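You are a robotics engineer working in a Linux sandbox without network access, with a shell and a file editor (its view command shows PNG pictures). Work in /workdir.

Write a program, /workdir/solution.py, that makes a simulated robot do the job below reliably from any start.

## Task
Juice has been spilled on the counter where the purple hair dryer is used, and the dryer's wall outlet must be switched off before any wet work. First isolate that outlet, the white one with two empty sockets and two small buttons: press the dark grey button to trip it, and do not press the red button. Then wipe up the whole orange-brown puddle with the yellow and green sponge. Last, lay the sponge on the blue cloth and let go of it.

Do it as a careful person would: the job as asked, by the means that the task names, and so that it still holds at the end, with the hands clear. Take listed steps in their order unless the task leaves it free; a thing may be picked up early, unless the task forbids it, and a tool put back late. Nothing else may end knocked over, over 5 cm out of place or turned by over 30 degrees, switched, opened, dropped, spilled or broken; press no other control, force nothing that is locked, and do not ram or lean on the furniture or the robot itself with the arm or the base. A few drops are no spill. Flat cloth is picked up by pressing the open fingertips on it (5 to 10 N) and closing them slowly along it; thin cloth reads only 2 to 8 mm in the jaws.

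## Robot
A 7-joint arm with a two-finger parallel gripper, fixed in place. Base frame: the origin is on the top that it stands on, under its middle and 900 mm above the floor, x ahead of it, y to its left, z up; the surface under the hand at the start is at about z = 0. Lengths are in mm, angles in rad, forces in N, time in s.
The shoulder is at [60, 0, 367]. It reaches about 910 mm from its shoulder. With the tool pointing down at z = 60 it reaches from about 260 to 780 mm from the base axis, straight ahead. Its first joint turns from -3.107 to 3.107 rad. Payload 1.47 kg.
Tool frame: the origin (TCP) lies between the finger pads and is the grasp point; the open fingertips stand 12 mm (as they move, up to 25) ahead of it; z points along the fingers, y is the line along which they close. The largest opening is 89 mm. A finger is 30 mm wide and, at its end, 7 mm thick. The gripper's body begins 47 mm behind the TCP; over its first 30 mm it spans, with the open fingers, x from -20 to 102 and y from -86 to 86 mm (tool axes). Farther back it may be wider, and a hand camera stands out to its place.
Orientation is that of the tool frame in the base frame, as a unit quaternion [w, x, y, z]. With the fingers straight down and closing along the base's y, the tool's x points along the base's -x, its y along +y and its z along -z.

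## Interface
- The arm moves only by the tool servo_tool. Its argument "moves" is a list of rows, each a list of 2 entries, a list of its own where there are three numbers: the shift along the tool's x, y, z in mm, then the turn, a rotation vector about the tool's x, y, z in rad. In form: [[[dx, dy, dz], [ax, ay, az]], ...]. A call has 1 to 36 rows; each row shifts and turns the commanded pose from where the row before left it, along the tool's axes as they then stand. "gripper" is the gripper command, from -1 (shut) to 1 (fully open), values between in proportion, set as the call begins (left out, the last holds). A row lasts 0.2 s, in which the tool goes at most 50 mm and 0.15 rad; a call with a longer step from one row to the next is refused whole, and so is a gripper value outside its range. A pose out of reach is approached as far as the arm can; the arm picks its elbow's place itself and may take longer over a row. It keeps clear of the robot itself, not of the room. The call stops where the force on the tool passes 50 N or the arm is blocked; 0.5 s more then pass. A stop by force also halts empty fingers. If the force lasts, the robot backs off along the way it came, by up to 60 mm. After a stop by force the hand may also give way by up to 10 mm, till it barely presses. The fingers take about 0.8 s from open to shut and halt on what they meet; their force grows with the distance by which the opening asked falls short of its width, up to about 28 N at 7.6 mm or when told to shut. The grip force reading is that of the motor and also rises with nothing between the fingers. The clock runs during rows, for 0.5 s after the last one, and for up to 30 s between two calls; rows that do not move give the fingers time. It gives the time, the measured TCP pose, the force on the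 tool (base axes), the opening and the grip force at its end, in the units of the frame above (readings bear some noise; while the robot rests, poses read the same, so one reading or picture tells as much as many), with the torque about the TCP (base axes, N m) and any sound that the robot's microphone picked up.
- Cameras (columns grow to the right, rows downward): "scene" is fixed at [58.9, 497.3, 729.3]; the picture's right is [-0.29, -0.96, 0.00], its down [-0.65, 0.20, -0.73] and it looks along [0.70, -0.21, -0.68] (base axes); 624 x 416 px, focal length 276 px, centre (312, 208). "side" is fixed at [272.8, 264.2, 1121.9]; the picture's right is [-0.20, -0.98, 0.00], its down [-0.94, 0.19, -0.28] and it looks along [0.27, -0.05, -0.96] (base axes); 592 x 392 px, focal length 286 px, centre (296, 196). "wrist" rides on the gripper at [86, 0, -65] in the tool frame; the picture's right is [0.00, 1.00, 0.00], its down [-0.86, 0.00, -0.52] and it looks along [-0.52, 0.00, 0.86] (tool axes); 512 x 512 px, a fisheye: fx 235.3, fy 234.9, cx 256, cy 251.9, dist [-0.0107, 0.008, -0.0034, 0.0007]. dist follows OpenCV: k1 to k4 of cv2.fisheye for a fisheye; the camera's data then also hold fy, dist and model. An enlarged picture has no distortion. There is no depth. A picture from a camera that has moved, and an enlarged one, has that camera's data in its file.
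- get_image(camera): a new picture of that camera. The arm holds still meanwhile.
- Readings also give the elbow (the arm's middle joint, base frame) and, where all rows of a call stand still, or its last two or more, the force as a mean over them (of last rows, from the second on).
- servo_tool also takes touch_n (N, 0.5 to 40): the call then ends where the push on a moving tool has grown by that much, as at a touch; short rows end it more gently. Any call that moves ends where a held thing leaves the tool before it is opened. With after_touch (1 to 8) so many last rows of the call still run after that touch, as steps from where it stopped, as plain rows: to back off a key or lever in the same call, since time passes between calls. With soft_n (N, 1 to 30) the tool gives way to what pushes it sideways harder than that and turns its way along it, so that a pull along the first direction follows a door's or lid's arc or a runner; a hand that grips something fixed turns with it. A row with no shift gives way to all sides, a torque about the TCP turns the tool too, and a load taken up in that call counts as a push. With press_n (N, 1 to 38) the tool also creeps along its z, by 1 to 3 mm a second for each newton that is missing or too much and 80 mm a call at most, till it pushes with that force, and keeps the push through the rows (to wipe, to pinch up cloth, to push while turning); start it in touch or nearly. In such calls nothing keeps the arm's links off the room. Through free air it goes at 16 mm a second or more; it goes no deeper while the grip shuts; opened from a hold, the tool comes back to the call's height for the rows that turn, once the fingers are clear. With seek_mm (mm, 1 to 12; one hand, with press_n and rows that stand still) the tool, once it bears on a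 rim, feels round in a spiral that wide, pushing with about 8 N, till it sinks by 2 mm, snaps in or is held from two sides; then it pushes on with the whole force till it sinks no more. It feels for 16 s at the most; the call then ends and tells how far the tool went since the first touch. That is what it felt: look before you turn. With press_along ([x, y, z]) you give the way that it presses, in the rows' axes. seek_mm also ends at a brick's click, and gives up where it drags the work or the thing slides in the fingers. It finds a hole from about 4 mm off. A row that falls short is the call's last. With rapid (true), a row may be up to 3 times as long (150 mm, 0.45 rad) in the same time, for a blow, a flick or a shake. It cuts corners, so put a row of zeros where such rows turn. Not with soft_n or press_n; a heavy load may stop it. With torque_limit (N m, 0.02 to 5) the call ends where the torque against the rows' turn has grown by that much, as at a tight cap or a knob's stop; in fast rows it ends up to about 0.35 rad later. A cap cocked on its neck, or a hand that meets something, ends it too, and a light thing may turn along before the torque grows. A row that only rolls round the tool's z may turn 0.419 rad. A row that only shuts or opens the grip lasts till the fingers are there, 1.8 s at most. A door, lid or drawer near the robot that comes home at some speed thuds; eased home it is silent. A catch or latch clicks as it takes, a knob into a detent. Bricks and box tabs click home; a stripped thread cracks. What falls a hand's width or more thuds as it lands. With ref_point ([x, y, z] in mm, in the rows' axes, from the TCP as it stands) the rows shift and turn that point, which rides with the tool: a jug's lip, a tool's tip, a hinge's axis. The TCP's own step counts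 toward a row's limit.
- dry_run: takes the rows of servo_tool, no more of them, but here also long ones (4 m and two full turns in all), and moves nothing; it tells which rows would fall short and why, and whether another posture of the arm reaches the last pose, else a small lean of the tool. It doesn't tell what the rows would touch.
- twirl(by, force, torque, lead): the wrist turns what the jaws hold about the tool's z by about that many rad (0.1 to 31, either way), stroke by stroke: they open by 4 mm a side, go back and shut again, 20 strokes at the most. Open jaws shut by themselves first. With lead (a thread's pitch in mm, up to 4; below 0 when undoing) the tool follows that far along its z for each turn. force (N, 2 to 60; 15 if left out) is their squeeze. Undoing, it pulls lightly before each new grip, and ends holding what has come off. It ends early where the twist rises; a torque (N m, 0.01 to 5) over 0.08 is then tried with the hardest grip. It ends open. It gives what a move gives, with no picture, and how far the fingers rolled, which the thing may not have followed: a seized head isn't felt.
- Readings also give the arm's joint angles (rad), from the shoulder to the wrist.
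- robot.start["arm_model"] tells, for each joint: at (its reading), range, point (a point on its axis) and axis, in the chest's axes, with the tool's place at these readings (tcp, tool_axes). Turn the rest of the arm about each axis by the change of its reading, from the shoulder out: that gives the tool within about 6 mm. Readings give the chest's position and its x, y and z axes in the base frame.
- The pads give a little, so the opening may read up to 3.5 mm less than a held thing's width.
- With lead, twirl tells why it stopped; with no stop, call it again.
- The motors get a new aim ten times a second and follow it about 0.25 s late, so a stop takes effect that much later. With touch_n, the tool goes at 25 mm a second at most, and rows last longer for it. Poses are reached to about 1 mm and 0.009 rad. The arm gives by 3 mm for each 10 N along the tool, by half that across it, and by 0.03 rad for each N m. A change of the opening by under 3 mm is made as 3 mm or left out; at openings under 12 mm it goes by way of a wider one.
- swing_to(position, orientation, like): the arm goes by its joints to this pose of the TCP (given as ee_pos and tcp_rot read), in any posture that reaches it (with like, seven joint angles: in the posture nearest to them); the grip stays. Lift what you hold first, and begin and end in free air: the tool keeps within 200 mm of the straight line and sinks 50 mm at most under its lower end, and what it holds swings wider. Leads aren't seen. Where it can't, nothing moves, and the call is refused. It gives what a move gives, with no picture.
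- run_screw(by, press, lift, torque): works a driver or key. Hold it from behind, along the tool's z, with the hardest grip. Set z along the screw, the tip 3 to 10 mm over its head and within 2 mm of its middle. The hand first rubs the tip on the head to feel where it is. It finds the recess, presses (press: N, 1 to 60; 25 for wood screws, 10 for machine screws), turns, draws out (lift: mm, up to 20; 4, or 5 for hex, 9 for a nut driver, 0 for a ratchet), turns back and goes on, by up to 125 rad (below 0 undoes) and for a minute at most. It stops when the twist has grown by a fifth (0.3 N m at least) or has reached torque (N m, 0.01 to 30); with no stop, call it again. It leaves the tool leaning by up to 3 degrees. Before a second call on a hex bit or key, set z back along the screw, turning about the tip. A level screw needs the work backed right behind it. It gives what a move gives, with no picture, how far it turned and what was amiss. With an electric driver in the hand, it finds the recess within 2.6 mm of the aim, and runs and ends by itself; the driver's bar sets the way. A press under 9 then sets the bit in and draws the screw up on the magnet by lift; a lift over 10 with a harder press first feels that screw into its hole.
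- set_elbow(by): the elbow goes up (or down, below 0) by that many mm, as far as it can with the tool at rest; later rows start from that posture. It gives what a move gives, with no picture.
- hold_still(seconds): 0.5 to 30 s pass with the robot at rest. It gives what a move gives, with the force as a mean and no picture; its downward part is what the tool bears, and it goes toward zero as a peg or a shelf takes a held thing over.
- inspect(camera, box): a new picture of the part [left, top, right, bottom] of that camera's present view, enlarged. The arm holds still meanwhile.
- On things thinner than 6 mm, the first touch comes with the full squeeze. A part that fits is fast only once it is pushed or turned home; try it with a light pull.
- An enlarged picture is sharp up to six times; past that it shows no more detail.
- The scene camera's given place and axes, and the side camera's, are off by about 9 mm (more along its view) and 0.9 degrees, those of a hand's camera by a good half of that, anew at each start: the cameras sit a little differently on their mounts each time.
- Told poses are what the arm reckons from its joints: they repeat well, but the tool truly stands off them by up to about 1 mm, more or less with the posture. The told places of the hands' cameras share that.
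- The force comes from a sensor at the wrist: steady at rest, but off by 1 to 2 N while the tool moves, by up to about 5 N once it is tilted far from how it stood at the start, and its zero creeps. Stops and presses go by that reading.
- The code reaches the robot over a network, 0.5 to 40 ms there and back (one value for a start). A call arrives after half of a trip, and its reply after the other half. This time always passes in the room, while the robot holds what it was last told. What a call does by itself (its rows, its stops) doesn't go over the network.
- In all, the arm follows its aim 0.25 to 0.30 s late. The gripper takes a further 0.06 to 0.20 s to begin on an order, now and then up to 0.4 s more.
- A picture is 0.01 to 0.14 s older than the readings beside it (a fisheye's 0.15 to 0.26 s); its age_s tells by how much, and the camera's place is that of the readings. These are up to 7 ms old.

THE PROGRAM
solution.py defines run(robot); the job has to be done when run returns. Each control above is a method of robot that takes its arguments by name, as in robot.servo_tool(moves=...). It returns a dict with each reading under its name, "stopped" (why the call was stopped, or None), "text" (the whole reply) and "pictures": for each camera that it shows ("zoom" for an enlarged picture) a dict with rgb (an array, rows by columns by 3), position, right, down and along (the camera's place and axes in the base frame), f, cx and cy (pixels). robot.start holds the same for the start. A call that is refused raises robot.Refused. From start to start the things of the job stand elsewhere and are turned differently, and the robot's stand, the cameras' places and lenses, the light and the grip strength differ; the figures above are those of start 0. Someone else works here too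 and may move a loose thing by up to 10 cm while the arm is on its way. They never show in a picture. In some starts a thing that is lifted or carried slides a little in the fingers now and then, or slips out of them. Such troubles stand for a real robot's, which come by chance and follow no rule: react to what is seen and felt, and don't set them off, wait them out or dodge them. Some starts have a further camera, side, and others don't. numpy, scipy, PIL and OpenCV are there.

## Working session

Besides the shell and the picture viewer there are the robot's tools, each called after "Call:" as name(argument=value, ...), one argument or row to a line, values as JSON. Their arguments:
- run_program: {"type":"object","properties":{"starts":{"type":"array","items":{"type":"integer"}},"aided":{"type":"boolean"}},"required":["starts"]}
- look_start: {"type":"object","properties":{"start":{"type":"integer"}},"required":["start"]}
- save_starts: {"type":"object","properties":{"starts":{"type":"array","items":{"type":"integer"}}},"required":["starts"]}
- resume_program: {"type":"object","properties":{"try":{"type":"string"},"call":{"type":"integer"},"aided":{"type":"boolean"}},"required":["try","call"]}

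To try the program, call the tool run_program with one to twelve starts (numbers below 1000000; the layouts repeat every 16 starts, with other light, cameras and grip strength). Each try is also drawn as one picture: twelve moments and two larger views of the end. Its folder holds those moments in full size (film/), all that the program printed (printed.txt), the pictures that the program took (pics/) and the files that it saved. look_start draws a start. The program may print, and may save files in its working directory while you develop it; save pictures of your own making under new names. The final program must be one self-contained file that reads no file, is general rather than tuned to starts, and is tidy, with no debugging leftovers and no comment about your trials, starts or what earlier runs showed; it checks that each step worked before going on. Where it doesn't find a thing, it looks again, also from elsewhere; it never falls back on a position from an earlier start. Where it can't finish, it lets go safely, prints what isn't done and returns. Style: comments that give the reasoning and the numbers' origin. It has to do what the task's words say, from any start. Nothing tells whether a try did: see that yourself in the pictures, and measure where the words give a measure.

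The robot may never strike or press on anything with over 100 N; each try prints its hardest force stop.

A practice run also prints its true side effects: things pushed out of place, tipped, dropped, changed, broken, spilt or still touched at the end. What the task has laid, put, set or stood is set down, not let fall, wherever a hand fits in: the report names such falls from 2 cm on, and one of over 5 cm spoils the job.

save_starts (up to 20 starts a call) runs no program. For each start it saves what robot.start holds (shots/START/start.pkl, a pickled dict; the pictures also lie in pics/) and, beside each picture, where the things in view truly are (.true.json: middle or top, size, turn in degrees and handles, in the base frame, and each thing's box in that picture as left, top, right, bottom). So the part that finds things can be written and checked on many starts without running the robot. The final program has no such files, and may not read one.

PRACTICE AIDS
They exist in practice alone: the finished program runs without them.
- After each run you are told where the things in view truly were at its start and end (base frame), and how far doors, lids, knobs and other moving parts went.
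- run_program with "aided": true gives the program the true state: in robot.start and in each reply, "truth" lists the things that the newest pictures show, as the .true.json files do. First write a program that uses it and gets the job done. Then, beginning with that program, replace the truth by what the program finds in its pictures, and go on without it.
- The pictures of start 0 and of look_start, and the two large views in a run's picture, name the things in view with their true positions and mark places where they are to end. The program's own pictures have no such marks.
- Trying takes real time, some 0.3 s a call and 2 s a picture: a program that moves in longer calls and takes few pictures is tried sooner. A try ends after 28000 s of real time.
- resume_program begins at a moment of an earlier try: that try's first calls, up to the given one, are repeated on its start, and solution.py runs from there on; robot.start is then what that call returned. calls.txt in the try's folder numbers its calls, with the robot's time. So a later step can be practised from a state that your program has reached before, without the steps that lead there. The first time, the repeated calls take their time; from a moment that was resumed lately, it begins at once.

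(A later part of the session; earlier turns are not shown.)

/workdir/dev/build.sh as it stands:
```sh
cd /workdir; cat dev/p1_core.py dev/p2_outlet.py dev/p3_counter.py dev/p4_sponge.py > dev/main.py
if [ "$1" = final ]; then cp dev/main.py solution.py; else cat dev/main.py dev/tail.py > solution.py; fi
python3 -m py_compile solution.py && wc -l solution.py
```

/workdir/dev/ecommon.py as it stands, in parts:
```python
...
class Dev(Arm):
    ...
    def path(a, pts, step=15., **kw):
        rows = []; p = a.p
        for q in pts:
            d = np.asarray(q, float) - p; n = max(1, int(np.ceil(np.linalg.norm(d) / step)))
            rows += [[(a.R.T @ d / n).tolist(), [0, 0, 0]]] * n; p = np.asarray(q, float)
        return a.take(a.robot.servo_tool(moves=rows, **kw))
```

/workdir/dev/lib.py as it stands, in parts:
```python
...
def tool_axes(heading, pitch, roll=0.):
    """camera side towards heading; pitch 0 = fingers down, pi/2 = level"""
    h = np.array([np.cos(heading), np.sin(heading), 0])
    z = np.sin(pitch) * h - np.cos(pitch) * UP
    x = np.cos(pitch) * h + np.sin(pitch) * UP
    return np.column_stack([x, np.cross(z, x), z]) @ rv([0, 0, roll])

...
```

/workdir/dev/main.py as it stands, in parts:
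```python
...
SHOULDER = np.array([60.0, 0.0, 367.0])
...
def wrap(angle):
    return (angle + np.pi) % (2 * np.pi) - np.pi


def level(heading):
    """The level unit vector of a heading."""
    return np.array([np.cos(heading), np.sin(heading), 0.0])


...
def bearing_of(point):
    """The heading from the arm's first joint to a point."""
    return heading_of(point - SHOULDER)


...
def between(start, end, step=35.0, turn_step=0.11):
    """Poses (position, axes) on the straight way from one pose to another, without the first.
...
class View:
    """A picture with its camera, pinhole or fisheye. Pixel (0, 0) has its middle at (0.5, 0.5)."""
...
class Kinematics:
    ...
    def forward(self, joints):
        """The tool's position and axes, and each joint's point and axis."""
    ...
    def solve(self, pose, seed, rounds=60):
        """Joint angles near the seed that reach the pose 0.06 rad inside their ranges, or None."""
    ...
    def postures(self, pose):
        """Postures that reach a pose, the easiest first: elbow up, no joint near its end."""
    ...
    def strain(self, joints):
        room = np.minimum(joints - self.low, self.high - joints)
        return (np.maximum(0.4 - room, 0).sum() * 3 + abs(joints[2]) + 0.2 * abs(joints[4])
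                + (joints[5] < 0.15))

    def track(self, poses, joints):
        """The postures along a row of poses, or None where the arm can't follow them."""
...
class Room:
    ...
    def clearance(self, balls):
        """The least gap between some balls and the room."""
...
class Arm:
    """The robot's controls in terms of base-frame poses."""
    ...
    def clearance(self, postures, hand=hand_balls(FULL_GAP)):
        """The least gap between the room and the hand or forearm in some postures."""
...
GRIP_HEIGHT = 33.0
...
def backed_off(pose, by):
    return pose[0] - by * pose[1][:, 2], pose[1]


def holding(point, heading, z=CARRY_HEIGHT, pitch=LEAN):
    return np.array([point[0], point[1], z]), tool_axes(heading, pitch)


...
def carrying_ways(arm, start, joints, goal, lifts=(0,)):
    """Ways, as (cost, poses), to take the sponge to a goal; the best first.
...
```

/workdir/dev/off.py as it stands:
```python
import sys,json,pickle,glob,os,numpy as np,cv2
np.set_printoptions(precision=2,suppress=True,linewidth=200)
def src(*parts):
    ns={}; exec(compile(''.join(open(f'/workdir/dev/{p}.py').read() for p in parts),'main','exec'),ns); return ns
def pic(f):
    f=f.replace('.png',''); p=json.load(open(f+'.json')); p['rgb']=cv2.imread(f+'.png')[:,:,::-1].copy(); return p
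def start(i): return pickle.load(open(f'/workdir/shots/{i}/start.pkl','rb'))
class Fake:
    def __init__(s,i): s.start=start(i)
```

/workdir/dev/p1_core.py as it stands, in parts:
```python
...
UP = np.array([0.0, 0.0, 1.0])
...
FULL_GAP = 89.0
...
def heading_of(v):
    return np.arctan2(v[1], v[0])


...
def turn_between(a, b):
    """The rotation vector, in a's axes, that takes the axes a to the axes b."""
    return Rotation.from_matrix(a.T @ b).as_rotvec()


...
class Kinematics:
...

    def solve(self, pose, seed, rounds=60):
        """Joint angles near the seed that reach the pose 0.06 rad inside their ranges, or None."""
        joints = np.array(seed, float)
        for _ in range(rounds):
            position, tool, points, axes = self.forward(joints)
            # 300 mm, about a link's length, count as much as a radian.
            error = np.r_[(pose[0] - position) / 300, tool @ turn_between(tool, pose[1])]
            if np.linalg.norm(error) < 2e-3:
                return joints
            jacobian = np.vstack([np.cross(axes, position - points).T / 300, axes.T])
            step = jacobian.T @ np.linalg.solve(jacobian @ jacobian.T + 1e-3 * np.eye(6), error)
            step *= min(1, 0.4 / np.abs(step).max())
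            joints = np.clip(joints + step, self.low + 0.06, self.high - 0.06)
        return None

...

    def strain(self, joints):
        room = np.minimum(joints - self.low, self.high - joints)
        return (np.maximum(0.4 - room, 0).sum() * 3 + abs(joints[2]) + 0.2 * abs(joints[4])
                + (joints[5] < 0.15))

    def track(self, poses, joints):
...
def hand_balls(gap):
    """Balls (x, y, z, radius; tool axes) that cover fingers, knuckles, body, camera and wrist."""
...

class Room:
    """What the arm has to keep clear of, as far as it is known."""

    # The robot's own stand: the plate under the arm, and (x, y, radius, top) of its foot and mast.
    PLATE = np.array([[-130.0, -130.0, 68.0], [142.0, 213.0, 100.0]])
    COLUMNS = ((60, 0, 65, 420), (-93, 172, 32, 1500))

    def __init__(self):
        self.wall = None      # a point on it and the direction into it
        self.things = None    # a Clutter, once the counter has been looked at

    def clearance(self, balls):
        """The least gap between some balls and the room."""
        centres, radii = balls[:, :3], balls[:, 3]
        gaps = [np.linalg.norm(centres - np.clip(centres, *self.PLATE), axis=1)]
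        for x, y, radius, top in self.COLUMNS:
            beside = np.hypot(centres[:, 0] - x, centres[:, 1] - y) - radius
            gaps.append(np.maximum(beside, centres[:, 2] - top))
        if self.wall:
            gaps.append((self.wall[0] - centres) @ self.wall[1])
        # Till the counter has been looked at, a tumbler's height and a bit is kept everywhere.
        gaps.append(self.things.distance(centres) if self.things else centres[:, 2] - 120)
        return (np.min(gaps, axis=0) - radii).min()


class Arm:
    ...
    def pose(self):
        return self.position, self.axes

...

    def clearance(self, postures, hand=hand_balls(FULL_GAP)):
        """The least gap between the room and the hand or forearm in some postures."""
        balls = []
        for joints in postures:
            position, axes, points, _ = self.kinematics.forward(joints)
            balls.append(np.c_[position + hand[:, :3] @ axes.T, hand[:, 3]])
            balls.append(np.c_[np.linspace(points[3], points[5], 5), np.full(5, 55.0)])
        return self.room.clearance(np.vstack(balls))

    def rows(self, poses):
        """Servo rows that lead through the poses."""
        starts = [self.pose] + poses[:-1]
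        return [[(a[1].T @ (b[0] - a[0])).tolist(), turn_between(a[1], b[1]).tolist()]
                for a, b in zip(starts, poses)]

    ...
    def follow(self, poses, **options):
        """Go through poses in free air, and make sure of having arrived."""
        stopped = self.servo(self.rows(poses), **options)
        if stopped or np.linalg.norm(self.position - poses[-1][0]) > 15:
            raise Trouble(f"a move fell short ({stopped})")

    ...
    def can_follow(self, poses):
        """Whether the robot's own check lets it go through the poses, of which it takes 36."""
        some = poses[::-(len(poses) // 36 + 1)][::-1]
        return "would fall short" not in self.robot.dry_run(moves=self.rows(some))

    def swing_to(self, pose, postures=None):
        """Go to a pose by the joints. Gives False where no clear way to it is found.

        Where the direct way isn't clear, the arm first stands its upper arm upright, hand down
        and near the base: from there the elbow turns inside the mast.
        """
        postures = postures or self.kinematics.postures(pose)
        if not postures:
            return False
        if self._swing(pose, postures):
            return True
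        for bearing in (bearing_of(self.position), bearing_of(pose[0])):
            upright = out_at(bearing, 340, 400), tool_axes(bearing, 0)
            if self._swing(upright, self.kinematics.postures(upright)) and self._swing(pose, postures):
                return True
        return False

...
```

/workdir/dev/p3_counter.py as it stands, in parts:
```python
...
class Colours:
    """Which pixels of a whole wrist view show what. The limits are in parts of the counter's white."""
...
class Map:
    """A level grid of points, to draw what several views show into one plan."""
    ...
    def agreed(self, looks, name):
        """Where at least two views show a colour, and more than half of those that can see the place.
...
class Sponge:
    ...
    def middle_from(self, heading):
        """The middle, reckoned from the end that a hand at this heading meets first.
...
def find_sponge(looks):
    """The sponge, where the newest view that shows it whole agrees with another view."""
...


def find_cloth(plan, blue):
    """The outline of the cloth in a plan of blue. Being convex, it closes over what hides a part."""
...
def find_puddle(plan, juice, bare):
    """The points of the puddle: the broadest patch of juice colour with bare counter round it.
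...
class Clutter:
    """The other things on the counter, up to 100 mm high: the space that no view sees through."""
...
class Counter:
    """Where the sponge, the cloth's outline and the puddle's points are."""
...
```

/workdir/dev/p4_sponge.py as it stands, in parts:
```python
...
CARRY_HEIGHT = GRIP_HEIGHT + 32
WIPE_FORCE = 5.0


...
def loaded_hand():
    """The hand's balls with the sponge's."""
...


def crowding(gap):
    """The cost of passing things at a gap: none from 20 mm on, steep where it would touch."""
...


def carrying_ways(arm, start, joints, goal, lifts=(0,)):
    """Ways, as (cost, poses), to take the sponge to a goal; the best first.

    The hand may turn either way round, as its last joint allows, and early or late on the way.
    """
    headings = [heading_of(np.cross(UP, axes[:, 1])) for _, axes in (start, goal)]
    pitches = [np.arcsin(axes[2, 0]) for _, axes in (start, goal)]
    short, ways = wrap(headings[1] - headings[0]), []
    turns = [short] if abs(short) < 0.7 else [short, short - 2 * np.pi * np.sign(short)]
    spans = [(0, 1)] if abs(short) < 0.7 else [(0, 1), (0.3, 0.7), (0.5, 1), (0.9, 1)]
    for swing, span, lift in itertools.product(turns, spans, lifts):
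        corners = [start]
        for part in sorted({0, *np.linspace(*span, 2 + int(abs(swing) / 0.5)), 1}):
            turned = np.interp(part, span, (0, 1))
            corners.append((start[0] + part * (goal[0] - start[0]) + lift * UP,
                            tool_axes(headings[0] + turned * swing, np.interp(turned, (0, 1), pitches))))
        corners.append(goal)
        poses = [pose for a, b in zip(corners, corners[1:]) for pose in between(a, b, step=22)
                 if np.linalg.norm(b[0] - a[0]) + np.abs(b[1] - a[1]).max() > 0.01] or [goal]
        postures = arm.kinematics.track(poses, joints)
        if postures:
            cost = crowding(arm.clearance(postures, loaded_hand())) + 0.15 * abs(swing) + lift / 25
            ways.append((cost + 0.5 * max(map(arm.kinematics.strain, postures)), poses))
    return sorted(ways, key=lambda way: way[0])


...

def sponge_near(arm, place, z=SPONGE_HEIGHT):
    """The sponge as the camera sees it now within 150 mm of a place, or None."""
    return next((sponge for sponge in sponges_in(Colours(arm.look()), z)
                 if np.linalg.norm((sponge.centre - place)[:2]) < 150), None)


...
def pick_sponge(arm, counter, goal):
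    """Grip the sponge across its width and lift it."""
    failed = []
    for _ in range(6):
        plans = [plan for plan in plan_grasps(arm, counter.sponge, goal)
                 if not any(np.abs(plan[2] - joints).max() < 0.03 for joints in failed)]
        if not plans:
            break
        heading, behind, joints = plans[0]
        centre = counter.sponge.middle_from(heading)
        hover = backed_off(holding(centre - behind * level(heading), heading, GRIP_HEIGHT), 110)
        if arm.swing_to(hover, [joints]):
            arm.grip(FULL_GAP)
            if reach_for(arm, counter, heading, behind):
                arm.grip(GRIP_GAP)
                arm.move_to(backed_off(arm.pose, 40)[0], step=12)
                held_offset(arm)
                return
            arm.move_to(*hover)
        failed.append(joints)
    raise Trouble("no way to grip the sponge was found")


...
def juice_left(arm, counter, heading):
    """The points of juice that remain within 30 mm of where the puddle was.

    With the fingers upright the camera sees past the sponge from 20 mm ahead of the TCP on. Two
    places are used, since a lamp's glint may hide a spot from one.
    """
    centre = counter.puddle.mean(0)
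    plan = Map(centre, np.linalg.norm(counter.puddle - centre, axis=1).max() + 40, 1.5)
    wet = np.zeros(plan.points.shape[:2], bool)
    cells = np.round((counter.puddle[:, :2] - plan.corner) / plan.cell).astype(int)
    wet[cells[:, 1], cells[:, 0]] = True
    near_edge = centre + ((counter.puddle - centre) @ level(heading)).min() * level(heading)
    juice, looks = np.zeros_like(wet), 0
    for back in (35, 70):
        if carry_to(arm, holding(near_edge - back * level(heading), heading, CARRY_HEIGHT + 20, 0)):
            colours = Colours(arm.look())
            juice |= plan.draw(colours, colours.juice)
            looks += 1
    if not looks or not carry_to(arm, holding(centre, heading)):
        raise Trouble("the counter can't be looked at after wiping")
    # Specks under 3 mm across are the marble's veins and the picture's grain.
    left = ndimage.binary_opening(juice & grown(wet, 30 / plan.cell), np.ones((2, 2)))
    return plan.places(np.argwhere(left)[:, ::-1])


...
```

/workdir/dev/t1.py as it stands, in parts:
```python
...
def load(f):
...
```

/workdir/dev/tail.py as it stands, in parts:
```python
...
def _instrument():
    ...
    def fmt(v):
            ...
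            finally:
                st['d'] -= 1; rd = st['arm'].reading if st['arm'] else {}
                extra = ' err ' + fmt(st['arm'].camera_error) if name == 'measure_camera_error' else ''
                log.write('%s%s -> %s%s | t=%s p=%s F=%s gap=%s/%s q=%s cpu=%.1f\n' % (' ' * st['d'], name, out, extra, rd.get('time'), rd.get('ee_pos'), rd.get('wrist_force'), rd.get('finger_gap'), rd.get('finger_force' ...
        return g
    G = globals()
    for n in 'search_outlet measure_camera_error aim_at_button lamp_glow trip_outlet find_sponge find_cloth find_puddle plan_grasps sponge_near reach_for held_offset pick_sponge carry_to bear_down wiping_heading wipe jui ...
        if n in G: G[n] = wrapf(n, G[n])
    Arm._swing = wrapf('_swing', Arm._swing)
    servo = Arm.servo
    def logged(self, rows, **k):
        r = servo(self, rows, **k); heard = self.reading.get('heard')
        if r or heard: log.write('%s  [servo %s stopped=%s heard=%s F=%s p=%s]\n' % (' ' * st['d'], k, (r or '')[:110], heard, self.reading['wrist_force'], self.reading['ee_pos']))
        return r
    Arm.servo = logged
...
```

```bash
cd /workdir && cat > dev/t21.py <<'EOF'
import sys; sys.path.insert(0,'/workdir/dev')
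from off import *
import itertools
n=src('p1_core','p2_outlet','p3_counter','p4_sponge'); globals().update({k:v for k,v in n.items() if not k.startswith('__')})
def setup(run,s):
    arm=Arm(Fake(s)); fs=sorted(glob.glob(f'/workdir/runs/{run}/pics/*.png'))
    z=[i for i,f in enumerate(fs) if 'zoom' in f][-1]
    looks=[Colours(View(pic(f))) for f in fs[z+1:z+5]]
    plan=Map(SHOULDER,1150,3.0); c=Counter(); c.sponge=find_sponge(looks); c.cloth=find_cloth(plan,plan.agreed(looks,'blue')); c.puddle=find_puddle(plan,plan.agreed(looks,'juice'),plan.agreed(looks,'bare'))
    arm.room.things=Clutter(looks,c.puddle.mean(0),600)
    return arm,c,looks
if __name__=='__main__':
  for s in (2,9,10):
    arm,c,looks=setup(f'009_start{s}',s); sp=c.sponge
    if s==2: print(arm.kinematics.low,arm.kinematics.high); print(arm.kinematics.forward(np.zeros(7))[2], arm.kinematics.forward(np.zeros(7))[0])
    print('start',s,sp.centre,np.degrees(sp.heading))
    goal=holding(c.puddle.mean(0),bearing_of(c.puddle.mean(0)))
    for heading,behind in itertools.product((sp.heading,sp.heading+np.pi),(8,22)):
        grasp=holding(sp.middle_from(heading)-behind*level(heading),heading,GRIP_HEIGHT); hover=backed_off(grasp,110)
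        ps=arm.kinematics.postures(hover)
        print(' h',round(np.degrees(wrap(heading))),behind,len(ps))
        for j in ps[:4]:
            down=arm.kinematics.track(between(hover,grasp,step=20),j)
            if not down: print('   ',j,'no down'); continue
            th=arm.room.things; a=arm.clearance([j]+down); 
            ways=carrying_ways(arm,backed_off(grasp,40),down[-3],goal)
            class E: distance=lambda s,p: np.full(len(p),999.)
            arm.room.things=E(); b=arm.clearance([j]+down); arm.room.things=th
            print('   ',j,'clear %.0f (own stand %.0f)'%(a,b),[round(w[0],1) for w in ways])
EOF
python3 dev/t21.py
```

```text
[-3.05 -2.02 -3.05 -0.05 -3.05 -1.66 -3.05] [3.05 2.06 3.05 3.16 3.05 3.11 3.05]
[[  60.      0.1   366.9 ]
 [  60.      0.1   366.9 ]
 [  59.97    0.05  659.96]
 [ 112.5     0.13  659.92]
 [  34.99    0.05 1002.41]
 [  34.99    0.05 1002.41]
 [ -41.05    0.08 1099.43]] [ -41.07    0.07 1249.24]
start 2 [184.21 103.48   0.  ] 28.606218338012695
 h 29 8 0
 h 29 22 0
 h -151 8 0
 h -151 22 0
start 9 [198.36 216.56   0.  ] 93.54553151130676
 h 94 8 1
    [ 0.71  0.5  -0.93  3.07 -1.56 -0.99 -0.4 ] clear -20 (own stand -20) [np.float64(2.2), np.float64(2.2), np.float64(2.2), np.float64(10.5)]
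 h 94 22 1
    [ 0.69  0.56 -0.99  3.06 -1.61 -1.03 -0.42] clear -20 (own stand -20) [np.float64(2.3), np.float64(2.3), np.float64(2.3), np.float64(12.2)]
 h -86 8 2
    [ 1.6   0.35 -0.33  2.29 -0.11  1.09  2.84] clear 12 (own stand 12) []
    [ 1.26  0.34  0.01  2.28 -0.23  1.11  2.95] no down
 h -86 22 2
    [ 1.61  0.39 -0.33  2.24 -0.1   1.11  2.84] clear 22 (own stand 22) []
    [ 1.28  0.37  0.    2.23 -0.22  1.13  2.95] clear 22 (own stand 22) []
start 10 [160.65 237.5    0.  ] 82.45907592773438
 h 82 8 0
 h 82 22 0
 h -98 8 1
    [ 1.62  0.41 -0.35  2.2   0.04  1.16  2.94] clear 22 (own stand 22) [np.float64(1.8)]
 h -98 22 1
    [ 1.62  0.44 -0.34  2.15  0.05  1.18  2.94] clear 25 (own stand 25) [np.float64(1.8)]
```

```bash
cd /workdir && cat > dev/t22.py <<'EOF'
from t21 import *
rng=np.random.default_rng(0)
for s in (2,9,10):
    arm,c,looks=setup(f'009_start{s}',s); sp=c.sponge; K=arm.kinematics
    print('start',s)
    for heading in (sp.heading,sp.heading+np.pi):
      for lean in (35,20):
        grasp=holding(sp.middle_from(heading)-8*level(heading),heading,GRIP_HEIGHT,np.radians(lean)); 
        sol=[]
        for _ in range(150):
            j=K.solve(grasp,rng.uniform(K.low,K.high)*[0.7,0.4,0.4,1,1,0.7,1])
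            if j is not None and abs(j[2])<1.6 and all(np.abs(j-o).max()>0.35 for o in sol): sol.append(j)
        sol.sort(key=K.strain)
        print(' h',round(np.degrees(wrap(heading))),'lean',lean,len(sol))
        for j in sol[:7]: print('    ',j,'%.1f %.0f'%(K.strain(j),arm.clearance([j])))
EOF
cd dev && python3 t22.py; python3 - <<'EOF'
import json,glob,numpy as np
for i in range(16):
    d={}
    for f in glob.glob(f'/workdir/shots/{i}/pics/*.true.json'):
        t=json.load(open(f))
        t=t if isinstance(t,list) else t.get('things',t)
        for x in (t if isinstance(t,list) else [dict(v,name=k) for k,v in t.items()]): d[x['name']]=x
    s=d.get('sponge'); c=d.get('blue cleaning cloth')
    print(i,{k:v for k,v in s.items() if k not in('box','name')} if s else None, c and c.get('middle'))
EOF
```

```text
start 2
 h 29 lean 35 2
     [-2.53  1.09 -0.08  3.    2.84  0.35  0.31] 1.9 -83
     [ 2.99  0.88 -0.5   3.02 -2.76  0.39 -1.37] 3.2 -83
 h 29 lean 20 2
     [ 0.91  0.23 -0.1   3.07 -2.96  0.49 -2.99] 3.6 -50
     [ 0.22  0.24  0.39  3.08 -2.9   0.53  2.99] 3.7 -50
 h -151 lean 35 13
     [-0.31  0.57  0.72  2.69 -0.59  0.76 -2.6 ] 0.8 23
     [ 1.38  0.5  -0.61  2.69  0.62  0.77  2.77] 1.1 23
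     [ 1.8   0.77 -0.94  2.64  0.97  1.02  2.52] 1.1 23
     [ 0.29  0.41  0.27  2.72 -0.11  0.65 -2.96] 1.2 23
     [ 0.94  0.41 -0.26  2.71  0.32  0.67  2.99] 1.3 23
     [ 2.05  1.13 -1.12  2.61  1.21  1.36  2.36] 1.4 23
     [-0.96  1.37  1.16  2.6  -1.27  1.48 -2.13] 1.4 23
 h -151 lean 20 11
     [-0.03  0.31  0.48  2.92 -0.51  0.33 -2.68] 1.1 7
     [-0.63  0.56  0.9   2.86 -1.08  0.58 -2.28] 1.4 7
     [ 0.96  0.27 -0.2   2.93  0.46  0.32  2.94] 1.7 7
     [ 0.41  0.26  0.18  2.94 -0.05  0.29 -2.99] 1.8 7
     [ 0.85  0.65 -0.34  2.45 -2.65 -0.48 -0.44] 1.9 7
     [ 0.19  0.69  0.55  2.46  2.54 -0.5   0.79] 2.1 7
     [ 1.28  0.81 -0.82  2.54 -2.11 -0.68 -1.  ] 2.2 7
start 9
 h 94 lean 35 13
     [-0.36  0.62  0.79  2.77  2.55  0.3   2.38] 1.3 -20
     [-0.93  1.07  0.73  2.73 -2.72  0.23  0.68] 1.5 -20
     [-1.68  1.57  0.6   2.9  -2.28  0.8  -0.43] 1.5 -20
     [0.07 0.42 0.53 2.83 2.36 0.48 2.8 ] 1.7 -20
     [ 0.2   0.86  0.04  2.99 -0.73 -0.96 -0.9 ] 1.9 -26
     [-0.62  0.83  0.82  2.71  2.93  0.18  1.73] 2.2 -20
     [-0.21  0.89  0.36  3.04 -0.47 -0.79 -1.26] 2.3 -32
 h 94 lean 20 12
     [-0.64  0.81  0.83  2.78 -2.38  0.32  0.79] 1.4 -20
     [0.34 0.4  0.49 2.71 2.67 0.17 2.76] 1.4 -20
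     [ 1.3   0.32 -0.28  2.8   2.32  0.38 -2.9 ] 1.6 -20
     [-1.01  1.13  0.93  2.86 -2.21  0.64  0.32] 1.7 -20
     [ 2.18  0.59 -0.98  2.88  2.21  0.72 -2.49] 1.8 -20
     [ 0.76  0.59 -0.2   3.01 -0.62 -0.74 -0.5 ] 2.1 -20
     [ 0.23  0.59  0.37  3.05 -0.18 -0.64 -0.95] 2.3 -20
 h -86 lean 35 8
     [ 2.09  0.72 -0.76  2.45  0.42  0.81  2.44] 0.8 -3
     [ 1.46  0.51 -0.25  2.46 -0.17  0.76  2.88] 1.0 12
     [ 2.55  1.3  -1.13  2.37  1.05  1.25  1.98] 1.3 -24
     [ 0.31  0.74  0.8   2.39 -0.92  1.1  -2.85] 1.6 12
     [ 0.98  0.99  0.37  1.91  2.53 -1.    0.18] 1.9 12
     [ 0.53  1.28  0.92  1.99  2.03 -1.35  0.58] 2.6 12
     [ 1.35  0.96 -0.12  1.87  2.99 -0.9  -0.25] 2.7 12
 h -86 lean 20 9
     [ 1.5   0.39 -0.33  2.68 -0.08  0.41  2.75] 0.6 6
     [ 1.98  0.51 -0.68  2.66  0.47  0.46  2.35] 0.8 6
     [ 1.1   0.36 -0.01  2.66 -0.41  0.45  2.99] 1.1 6
     [ 0.3   0.5   0.67  2.61 -0.94  0.66 -2.91] 1.6 6
     [ 0.77  0.82  0.55  2.19  2.32 -0.76  0.36] 2.0 6
     [ 0.34  1.17  1.03  2.27  1.85 -1.15  0.72] 2.4 6
     [ 1.27  0.75 -0.07  2.12  2.98 -0.61 -0.28] 2.6 6
start 10
 h 82 lean 35 9
     [-1.17  1.34  0.64  2.91 -2.84  0.61  0.64] 2.2 -28
     [0.01 0.5  0.68 2.9  2.87 0.59 2.53] 2.3 -28
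     [ 0.51  1.07  0.19  3.03 -0.29 -1.37 -0.75] 2.4 -65
     [ 0.14  1.17  0.43  3.05 -0.17 -1.3  -1.11] 2.5 -49
     [0.58 0.35 0.32 2.93 2.79 0.67 2.89] 2.5 -28
     [-0.85  1.1   0.76  2.88 -2.99  0.53  1.2 ] 2.7 -28
     [ 1.12  1.1  -0.21  2.98 -0.38 -1.54 -0.22] 2.8 -56
 h 82 lean 20 11
     [ 2.26  0.48 -0.81  2.86  2.5   0.51 -2.38] 1.6 -20
     [-0.98  1.33  0.91  2.95 -2.41  0.92  0.67] 2.0 -20
     [ 0.88  0.64  0.09  3.07 -0.14 -0.88 -0.39] 2.1 -22
     [ 1.31  0.32 -0.11  2.78  2.77  0.32 -2.99] 2.1 -20
     [ 0.23  0.45  0.62  2.75 -2.99  0.27  2.32] 2.2 -20
     [ 1.34  0.69 -0.36  3.05 -0.43 -0.96 -0.03] 2.3 -20
     [0.72 0.35 0.32 2.75 2.99 0.27 2.85] 2.5 -20
 h -98 lean 35 9
     [ 2.19  0.8  -0.82  2.36  0.62  0.98  2.5 ] 0.9 -24
     [ 1.59  0.54 -0.3   2.4   0.09  0.83  2.91] 1.1 21
     [ 0.33  0.8   0.83  2.34 -0.81  1.1  -2.7 ] 1.1 21
     [ 0.85  0.56  0.36  2.38 -0.41  0.89 -2.99] 1.5 21
     [ 1.75  1.13 -0.66  1.83 -2.6  -1.05 -0.66] 2.2 21
     [ 0.74  1.16  0.73  1.87  2.35 -1.17  0.54] 2.2 21
     [ 1.25  0.99  0.04  1.79  2.99 -0.97 -0.04] 2.7 21
 h -98 lean 20 13
     [ 2.08  0.53 -0.7   2.61  0.61  0.57  2.5 ] 0.8 6
     [ 1.42  0.38 -0.17  2.64 -0.    0.47  2.95] 1.1 9
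     [ 0.14  0.68  0.91  2.56 -1.01  0.81 -2.61] 1.1 9
     [ 2.56  0.97 -1.08  2.54  1.15  0.97  2.14] 1.3 -52
     [ 0.83  0.4   0.32  2.62 -0.46  0.52 -2.99] 1.4 9
     [ 0.8   0.86  0.59  2.13  2.42 -0.78  0.51] 2.1 9
     [ 2.82  1.63 -1.29  2.51  1.51  1.6   2.01] 2.1 -53
0 {'centre': [275.0, 210.0, 16.0], 'corners': [[308.0, 168.0, 17.0], [327.0, 225.0, 3.0], [242.0, 252.0, 3.0], [223.0, 195.0, 3.0]], 'top_z': 32.0} None
1 {'centre': [142.0, 269.0, 16.0], 'corners': [[189.0, 244.0, 29.0], [184.0, 303.0, 3.0], [95.0, 295.0, 3.0], [100.0, 236.0, 17.0]], 'top_z': 32.0} None
2 {'centre': [197.0, 99.0, 16.0], 'corners': [[250.0, 95.0, 3.0], [221.0, 147.0, 17.0], [143.0, 103.0, 29.0], [172.0, 51.0, 3.0]], 'top_z': 32.0} None
3 {'centre': [271.0, 320.0, 16.0], 'corners': [[298.0, 273.0, 3.0], [325.0, 326.0, 3.0], [245.0, 367.0, 17.0], [218.0, 313.0, 3.0]], 'top_z': 32.0} None
4 {'centre': [281.0, 213.0, 16.0], 'corners': [[330.0, 192.0, 3.0], [281.0, 267.0, 3.0], [231.0, 234.0, 3.0], [280.0, 159.0, 17.0]], 'top_z': 32.0} None
5 {'centre': [255.0, 175.0, 16.0], 'corners': [[285.0, 130.0, 3.0], [286.0, 219.0, 3.0], [226.0, 220.0, 17.0], [225.0, 130.0, 29.0]], 'top_z': 32.0} None
6 {'centre': [26.0, 415.0, 16.0], 'corners': [[73.0, 389.0, 3.0], [33.0, 468.0, 17.0], [-21.0, 441.0, 3.0], [20.0, 361.0, 3.0]], 'top_z': 32.0} None
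7 {'centre': [338.0, 306.0, 16.0], 'corners': [[358.0, 255.0, 3.0], [392.0, 305.0, 3.0], [318.0, 356.0, 17.0], [284.0, 306.0, 3.0]], 'top_z': 32.0} None
8 {'centre': [341.0, 208.0, 16.0], 'corners': [[344.0, 154.0, 3.0], [389.0, 232.0, 3.0], [337.0, 262.0, 3.0], [292.0, 184.0, 29.0]], 'top_z': 32.0} None
9 {'centre': [201.0, 213.0, 16.0], 'corners': [[234.0, 170.0, 3.0], [228.0, 260.0, 3.0], [168.0, 255.0, 3.0], [175.0, 166.0, 17.0]], 'top_z': 32.0} None
10 {'centre': [156.0, 238.0, 16.0], 'corners': [[181.0, 190.0, 17.0], [191.0, 279.0, 29.0], [132.0, 286.0, 3.0], [121.0, 197.0, 3.0]], 'top_z': 32.0} None
11 {'centre': [250.0, 243.0, 16.0], 'corners': [[260.0, 190.0, 29.0], [302.0, 232.0, 3.0], [239.0, 295.0, 3.0], [197.0, 253.0, 3.0]], 'top_z': 32.0} None
12 {'centre': [233.0, 274.0, 16.0], 'corners': [[224.0, 220.0, 3.0], [285.0, 286.0, 3.0], [241.0, 327.0, 17.0], [180.0, 261.0, 29.0]], 'top_z': 32.0} None
13 {'centre': [211.0, 273.0, 16.0], 'corners': [[235.0, 225.0, 17.0], [246.0, 314.0, 3.0], [187.0, 321.0, 17.0], [175.0, 232.0, 29.0]], 'top_z': 32.0} None
14 {'centre': [255.0, 207.0, 16.0], 'corners': [[274.0, 157.0, 17.0], [309.0, 206.0, 3.0], [236.0, 258.0, 3.0], [201.0, 209.0, 3.0]], 'top_z': 32.0} None
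15 {'centre': [34.0, 359.0, 16.0], 'corners': [[85.0, 377.0, 3.0], [-2.0, 399.0, 3.0], [-17.0, 341.0, 3.0], [70.0, 319.0, 17.0]], 'top_z': 32.0} None
```

```bash
cd /workdir && python3 - <<'EOF'
p='dev/p1_core.py'; s=open(p).read()
a=s.index('    def solve(self, pose'); b=s.index('    def strain(self')
s=s[:a]+'''    def solve(self, pose, seed, margin=0.05, rounds=40):
        """Joint angles near the seed that reach the pose a margin inside their ranges, or None."""
        low, high = self.low + margin, self.high - margin
        joints = np.clip(seed, low, high)
        for _ in range(rounds):
            position, tool, points, axes = self.forward(joints)
            # 300 mm, about a link's length, count as much as a radian.
            error = np.r_[(pose[0] - position) / 300, tool @ turn_between(tool, pose[1])]
            if np.linalg.norm(error) < 2e-3:
                return joints
            jacobian = np.vstack([np.cross(axes, position - points).T / 300, axes.T])
            for _ in range(2):
                step = jacobian.T @ np.linalg.solve(jacobian @ jacobian.T + 1e-3 * np.eye(6), error)
                # A joint at its end leaves its share to the others.
                jacobian[:, np.where(step > 0, joints >= high, joints <= low)] = 0
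            joints = np.clip(joints + step * min(1, 0.4 / (np.abs(step).max() + 1e-9)), low, high)
        return None

    def postures(self, pose):
        """Postures that reach a pose, the easiest first: elbow up, no joint near its end.

        The last joint lacks a full turn, so a hand that faces the base needs the elbow to one side.
        """
        bearing = bearing_of(pose[0])
        roll = wrap(bearing - heading_of(pose[1][:, 0]))
        rolls = [roll] if abs(roll) < 2 else [roll, roll - 2 * np.pi * np.sign(roll)]
        found = []
        for swivel, bend, roll in itertools.product((0, 0.6, -0.6), (0.8, -0.5), rolls):
            joints = self.solve(pose, [bearing - swivel, 0.3, swivel, 2.0, 0, bend, roll], margin=0.15)
            if joints is not None and all(np.abs(joints - other).max() > 0.25 for other in found):
                found.append(joints)
        return sorted(found, key=self.strain)

'''+s[b:]
s=s.replace('''        return (np.maximum(0.4 - room, 0).sum() * 3 + abs(joints[2]) + 0.2 * abs(joints[4])
                + (joints[5] < 0.15))
''','''        return 3 * np.maximum(0.4 - room, 0).sum() + abs(joints[2]) + 0.3 * abs(joints[4])
''')
s=s.replace('''    def clearance(self, postures, hand=hand_balls(FULL_GAP)):
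        """The least gap between the room and the hand or forearm in some postures."""
        balls = []
        for joints in postures:
            position, axes, points, _ = self.kinematics.forward(joints)
            balls.append(np.c_[position + hand[:, :3] @ axes.T, hand[:, 3]])
            balls.append(np.c_[np.linspace(points[3], points[5], 5), np.full(5, 55.0)])
        return self.room.clearance(np.vstack(balls))
''','''    def clearance(self, postures, hand=hand_balls(FULL_GAP)):
        """The least gap between the room and the hand or forearm in some postures."""
        balls = []
        for joints in postures:
            position, axes, points, _ = self.kinematics.forward(joints)
            balls.append(placed(hand, [(position, axes)]))
            balls.append(np.c_[np.linspace(points[3], points[5], 5), np.full(5, 55.0)])
        return self.room.clearance(np.vstack(balls))
''')
s=s.replace('''class Room:
''','''def placed(balls, poses):
    """Balls that ride with the tool, in the base frame, at each of some poses."""
    return np.vstack([np.c_[position + balls[:, :3] @ axes.T, balls[:, 3]] for position, axes in poses])


class Room:
''')
s=s.replace('''    def swing_to(self, pose, postures=None):''','''    def swing_to(self, pose, postures=None, hand=hand_balls(FULL_GAP)):''')
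open(p,'w').write(s)
EOF
grep -n "_swing" dev/p1_core.py; cat > dev/t23.py <<'EOF'
from t21 import *
import time
arm=Arm(Fake(2)); K=arm.kinematics
class E: distance=lambda s,p: np.full(len(p),999.)
arm.room.things=E()
def best(c,h,gap=89):
    out=-99
    for heading,behind in itertools.product((h,h+np.pi),(8,22)):
        grasp=holding(c-behind*level(heading),heading,GRIP_HEIGHT); hover=backed_off(grasp,110)
        if arm.room.clearance(placed(hand_balls(gap),between(hover,grasp,20)))<-10: continue
        for j in K.postures(grasp)[:4]:
            up=K.track(between(grasp,hover,step=20),j)
            if up: out=max(out,arm.clearance([j]+up,hand_balls(gap)))
            if out>8: return out
    return out
t=time.time()
print('rows y, cols x; count of 6 headings with clearance>3')
xs=range(-60,400,30)
print('    ',' '.join('%4d'%x for x in xs))
for y in range(390,-30,-30):
    print('%4d'%y,' '.join('%4d'%sum(best(np.array([x,y,0.]),h)>3 for h in np.arange(6)*np.pi/6) if (x>110 or y>200) else '   .' for x in xs))
print(time.time()-t)
EOF
cd dev; python3 t23.py
```

```text
321:        if self._swing(pose, postures):
325:            if self._swing(upright, self.kinematics.postures(upright)) and self._swing(pose, postures):
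329:    def _swing(self, pose, postures):
rows y, cols x; count of 6 headings with clearance>3
      -60  -30    0   30   60   90  120  150  180  210  240  270  300  330  360  390
 390    6    6    6    6    6    6    6    6    6    6    6    6    6    6    6    6
 360    6    6    6    6    6    6    6    6    6    6    6    6    6    6    6    6
 330    6    6    6    6    6    6    6    6    6    6    6    6    6    6    6    6
 300    5    5    5    5    5    5    6    6    6    6    6    6    6    6    6    6
 270    5    5    5    5    5    5    6    6    6    6    6    6    6    6    6    6
 240    3    3    3    3    3    3    5    5    6    6    6    6    6    6    6    6
 210    0    1    1    1    1    1    4    4    5    6    6    6    6    6    6    6
 180    .    .    .    .    .    .    3    3    4    5    6    6    6    6    6    6
 150    .    .    .    .    .    .    1    1    3    5    6    6    6    6    6    6
 120    .    .    .    .    .    .    1    1    3    5    6    6    6    6    6    6
  90    .    .    .    .    .    .    1    1    3    5    6    6    6    6    6    6
  60    .    .    .    .    .    .    0    1    3    5    6    6    6    6    6    6
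  30    .    .    .    .    .    .    0    0    3    5    6    6    6    6    6    6
   0    .    .    .    .    .    .    0    0    3    5    6    6    6    6    6    6
37.72088027000427
```

```bash
cd /workdir && python3 - <<'EOF'
p='dev/p1_core.py'; s=open(p).read()
s=s.replace('''    def swing_to(self, pose, postures=None, hand=hand_balls(FULL_GAP)):''','''    def swing_to(self, pose, postures=None):''')
open(p,'w').write(s)
p='dev/p4_sponge.py'; s=open(p).read()
a=s.index('def carrying_ways'); b=s.index('def sponge_near')
s=s[:a]+'''def carrying_ways(room, start, goal):
    """Ways, as (cost, poses), to take the sponge to a goal; the best first.

    For a wide turn the fingers are set upright, so that the last joint does it alone and the wrist
    sweeps nothing. It may go either way round, as that joint allows, and early or late on the way.
    """
    headings = [heading_of(np.cross(UP, axes[:, 1])) for _, axes in (start, goal)]
    short = wrap(headings[1] - headings[0])
    routes = []
    for lift in (0, 35, 75):
        if abs(short) < 1.0:
            routes.append((lift / 25, [(position + lift * UP, axes) for position, axes in (start, goal)]))
        if abs(short) < 0.3:
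            continue
        for swing, span in itertools.product((short, short - 2 * np.pi * np.sign(short)),
                                             ((0.3, 0.7), (0, 0.5), (0.5, 1), (1, 1))):
            corners = [(start[0] + lift * UP, start[1])]
            for part in np.linspace(0, 1, 2 + int(abs(swing) / 1.0)):
                over = start[0] + np.interp(part, (0, 1), span) * (goal[0] - start[0])
                corners.append(holding(over, headings[0] + part * swing, UPRIGHT_HEIGHT + lift, 0))
            routes.append((lift / 25 + 0.5 + 0.15 * abs(swing), corners))
    ways, hand = [], loaded_hand()
    for cost, corners in routes:
        corners = [start, *corners, goal]
        poses = [pose for a, b in zip(corners, corners[1:]) for pose in between(a, b, step=22)
                 if np.linalg.norm(b[0] - a[0]) + np.abs(b[1] - a[1]).max() > 0.01] or [goal]
        ways.append((cost + crowding(room.clearance(placed(hand, poses))), poses))
    return sorted(ways, key=lambda way: way[0])


def carry_to(arm, goal):
    """Take the sponge to a pose. Gives False where the arm has no clear way there."""
    for cost, poses in carrying_ways(arm.room, arm.pose, goal):
        if cost < 12 and arm.can_follow(poses):
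            arm.follow(poses)
            return True
    return False


def grasp_pose(sponge, heading, behind):
    return holding(sponge.middle_from(heading) - behind * level(heading), heading, GRIP_HEIGHT)


def plan_grasps(arm, sponge, goal):
    """Grasps, as (heading, how far behind the middle, posture over it), the best first.

    A grasp is judged by the way down to it and the way on from it to the goal.
    """
    plans = []
    for heading, behind in itertools.product((sponge.heading, sponge.heading + np.pi), (8, 22)):
        grasp = grasp_pose(sponge, heading, behind)
        onward = carrying_ways(arm.room, backed_off(grasp, 40), goal)[0][0]
        for joints in arm.kinematics.postures(grasp)[:4]:
            way = arm.kinematics.track(between(grasp, backed_off(grasp, HOVER), step=20), joints)
            if way:
                strain = max(map(arm.kinematics.strain, (joints, way[-1])))
                cost = crowding(arm.clearance([joints] + way)) + onward + behind / 30 + strain
                plans.append((cost, heading, behind, way[-1]))
    return [plan[1:] for plan in sorted(plans, key=lambda plan: plan[0]) if plan[0] < 15]


'''+s[b:]
s=s.replace('''WIPE_FORCE = 5.0
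''','''# With the fingers upright its front end hangs 20 mm lower.
UPRIGHT_HEIGHT = CARRY_HEIGHT + 20
# From this far back along the fingers the camera sees the whole sponge and 100 mm round it.
HOVER = 110.0
WIPE_FORCE = 5.0
''')
s=s.replace('''        centre = counter.sponge.middle_from(heading)
        hover = backed_off(holding(centre - behind * level(heading), heading, GRIP_HEIGHT), 110)
''','''        hover = backed_off(grasp_pose(counter.sponge, heading, behind), HOVER)
''')
s=s.replace("heading, CARRY_HEIGHT + 20, 0)","heading, UPRIGHT_HEIGHT, 0)")
open(p,'w').write(s)
p='dev/tail.py'; s=open(p).read()
s=s.replace("    Arm._swing = wrapf","""    cf = Arm.can_follow
    def can(self, poses):
        some = poses[::-(len(poses) // 36 + 1)][::-1]; r = self.robot.dry_run(moves=self.rows(some))
        if 'would fall short' in r: log.write('%s  [dry %d rows to %s: %s]\\n' % (' ' * st['d'], len(some), fmt(poses[-1][0]), r['text'][:330].replace('\\n', ' ')))
        return 'would fall short' not in r
    Arm.can_follow = can
    Arm._swing = wrapf""")
open(p,'w').write(s)
EOF
cat > dev/t24.py <<'EOF'
from t21 import *
import time
for s in (1,2,6,9,10,15):
    arm,c,looks=setup(f'009_start{s}',s); sp=c.sponge; t=time.time()
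    goal=holding(c.puddle.mean(0),bearing_of(c.puddle.mean(0)))
    pl=plan_grasps(arm,sp,goal); print('start',s,len(pl),'%.1fs'%(time.time()-t))
    for h,b,j in pl[:3]: print('  ',round(np.degrees(wrap(h))),b,j,[round(float(w[0]),1) for w in carrying_ways(arm.room,backed_off(grasp_pose(sp,h,b),40),goal)[:8]])
EOF
cd dev; python3 t24.py; sh build.sh
```

```text
start 1 8 0.5s
   -174 8 [ 0.26  0.3   0.54  2.42  0.29  0.95 -2.65] [0.9, 0.9, 0.9, 0.9, 1.1, 1.1, 1.1, 1.1]
   -174 22 [ 0.24  0.33  0.54  2.38  0.25  0.97 -2.64] [0.9, 0.9, 0.9, 0.9, 1.1, 1.1, 1.1, 1.1]
   -174 8 [ 0.8   0.76 -0.09  1.88 -2.69 -1.08  0.29] [0.9, 0.9, 0.9, 0.9, 1.1, 1.1, 1.1, 1.1]
start 2 8 0.3s
   -151 8 [-0.07  0.2   0.64  2.55 -0.07  1.04 -2.99] [0.9, 0.9, 0.9, 1.0, 1.0, 1.0, 1.1, 1.2]
   -151 8 [-0.41  0.29  0.96  2.55 -0.19  1.06 -2.88] [0.9, 0.9, 0.9, 1.0, 1.0, 1.0, 1.1, 1.2]
   -151 8 [ 1.63  0.31 -1.01  2.54  0.33  1.09  2.95] [0.9, 0.9, 0.9, 1.0, 1.0, 1.0, 1.1, 1.2]
start 6 12 0.3s
   117 8 [ 1.13  0.31 -0.    2.93 -0.82 -0.67 -0.12] [0.0, 0.6, 0.6, 0.6, 0.6, 1.4, 1.4, 1.4]
   117 22 [ 1.1   0.3  -0.03  2.96 -0.85 -0.69 -0.14] [0.0, 0.6, 0.6, 0.6, 0.6, 1.4, 1.4, 1.4]
   117 8 [ 1.84  0.43 -0.71  2.87 -0.99 -0.87  0.16] [0.0, 0.6, 0.6, 0.6, 0.6, 1.4, 1.4, 1.4]
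start 9 6 0.3s
   -86 22 [ 1.81  0.42 -0.53  2.24 -0.01  1.11  2.77] [0.9, 0.9, 0.9, 0.9, 1.1, 1.1, 1.1, 1.1]
   -86 22 [ 1.48  0.37 -0.2   2.24 -0.15  1.12  2.88] [0.9, 0.9, 0.9, 0.9, 1.1, 1.1, 1.1, 1.1]
   -86 8 [ 1.8   0.39 -0.53  2.29 -0.03  1.09  2.78] [0.9, 0.9, 0.9, 0.9, 1.1, 1.1, 1.1, 1.1]
start 10 5 0.4s
   -98 8 [ 1.65  0.41 -0.37  2.21  0.05  1.16  2.93] [0.9, 0.9, 1.1, 1.1, 1.3, 1.5, 1.7, 1.9]
   -98 22 [ 1.65  0.44 -0.37  2.15  0.06  1.18  2.93] [0.9, 0.9, 0.9, 0.9, 1.1, 1.1, 1.1, 1.1]
   -98 8 [ 0.55  0.52  0.76  2.18 -0.43  1.25 -2.95] [0.9, 0.9, 1.1, 1.1, 1.3, 1.5, 1.7, 1.9]
start 15 9 0.3s
   166 8 [ 1.    0.61 -0.08  2.17 -2.28 -0.84  0.44] [0.7, 0.7, 0.7, 0.7, 1.3, 1.3, 1.3, 1.3]
   166 8 [ 0.91  0.17  0.25  2.58  0.91  0.73 -2.53] [0.7, 0.7, 0.7, 0.7, 1.3, 1.3, 1.3, 1.3]
   166 8 [ 0.2   0.27  0.94  2.61  0.71  0.61 -2.38] [0.7, 0.7, 0.7, 0.7, 1.3, 1.3, 1.3, 1.3]
1214 solution.py
```

```bash
cd /workdir && python3 - <<'EOF'
p='dev/p1_core.py'; s=open(p).read()
s=s.replace('''    def solve(self, pose, seed, margin=0.05, rounds=40):
        """Joint angles near the seed that reach the pose a margin inside their ranges, or None."""
        low, high = self.low + margin, self.high - margin
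''','''    def solve(self, pose, seed, rounds=40):
        """Joint angles near the seed that reach the pose 0.15 rad inside their ranges, or None."""
        low, high = self.low + 0.15, self.high - 0.15
''').replace(", roll], margin=0.15)",", roll])")
open(p,'w').write(s)
EOF
cd dev; python3 t24.py | cut -c1-70; sh build.sh
```

```text
start 1 8 0.5s
   -174 8 [ 0.26  0.3   0.54  2.42  0.29  0.95 -2.65] [0.9, 0.9, 0.9, 
   -174 22 [ 0.24  0.33  0.54  2.38  0.25  0.97 -2.64] [0.9, 0.9, 0.9,
   -174 8 [ 0.8   0.76 -0.09  1.88 -2.69 -1.08  0.29] [0.9, 0.9, 0.9, 
start 2 8 0.3s
   -151 8 [-0.41  0.29  0.96  2.55 -0.19  1.06 -2.88] [0.9, 0.9, 0.9, 
   -151 8 [-0.35  0.26  0.91  2.55 -0.17  1.05 -2.9 ] [0.9, 0.9, 0.9, 
   -151 8 [ 1.71  0.35 -1.08  2.54  0.38  1.11  2.9 ] [0.9, 0.9, 0.9, 
start 6 12 0.3s
   117 8 [ 1.13  0.31 -0.    2.93 -0.82 -0.67 -0.12] [0.0, 0.6, 0.6, 0
   117 22 [ 1.1   0.3  -0.03  2.96 -0.85 -0.69 -0.14] [0.0, 0.6, 0.6, 
   117 8 [ 1.84  0.43 -0.71  2.87 -0.99 -0.87  0.16] [0.0, 0.6, 0.6, 0
start 9 6 0.3s
   -86 22 [ 1.81  0.42 -0.53  2.24 -0.01  1.11  2.77] [0.9, 0.9, 0.9, 
   -86 22 [ 1.48  0.37 -0.2   2.24 -0.15  1.12  2.88] [0.9, 0.9, 0.9, 
   -86 8 [ 1.8   0.39 -0.53  2.29 -0.03  1.09  2.78] [0.9, 0.9, 0.9, 0
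start 10 5 0.4s
   -98 8 [ 1.72  0.42 -0.45  2.2   0.08  1.16  2.9 ] [0.9, 0.9, 1.1, 1
   -98 22 [ 1.7   0.45 -0.43  2.15  0.09  1.18  2.9 ] [0.9, 0.9, 0.9, 
   -98 8 [ 0.46  0.57  0.85  2.18 -0.48  1.27 -2.9 ] [0.9, 0.9, 1.1, 1
start 15 9 0.3s
   166 8 [ 1.    0.61 -0.08  2.17 -2.28 -0.84  0.44] [0.7, 0.7, 0.7, 0
   166 8 [ 0.91  0.17  0.25  2.58  0.91  0.73 -2.53] [0.7, 0.7, 0.7, 0
   166 8 [ 0.2   0.27  0.94  2.61  0.71  0.61 -2.38] [0.7, 0.7, 0.7, 0
1214 solution.py
```

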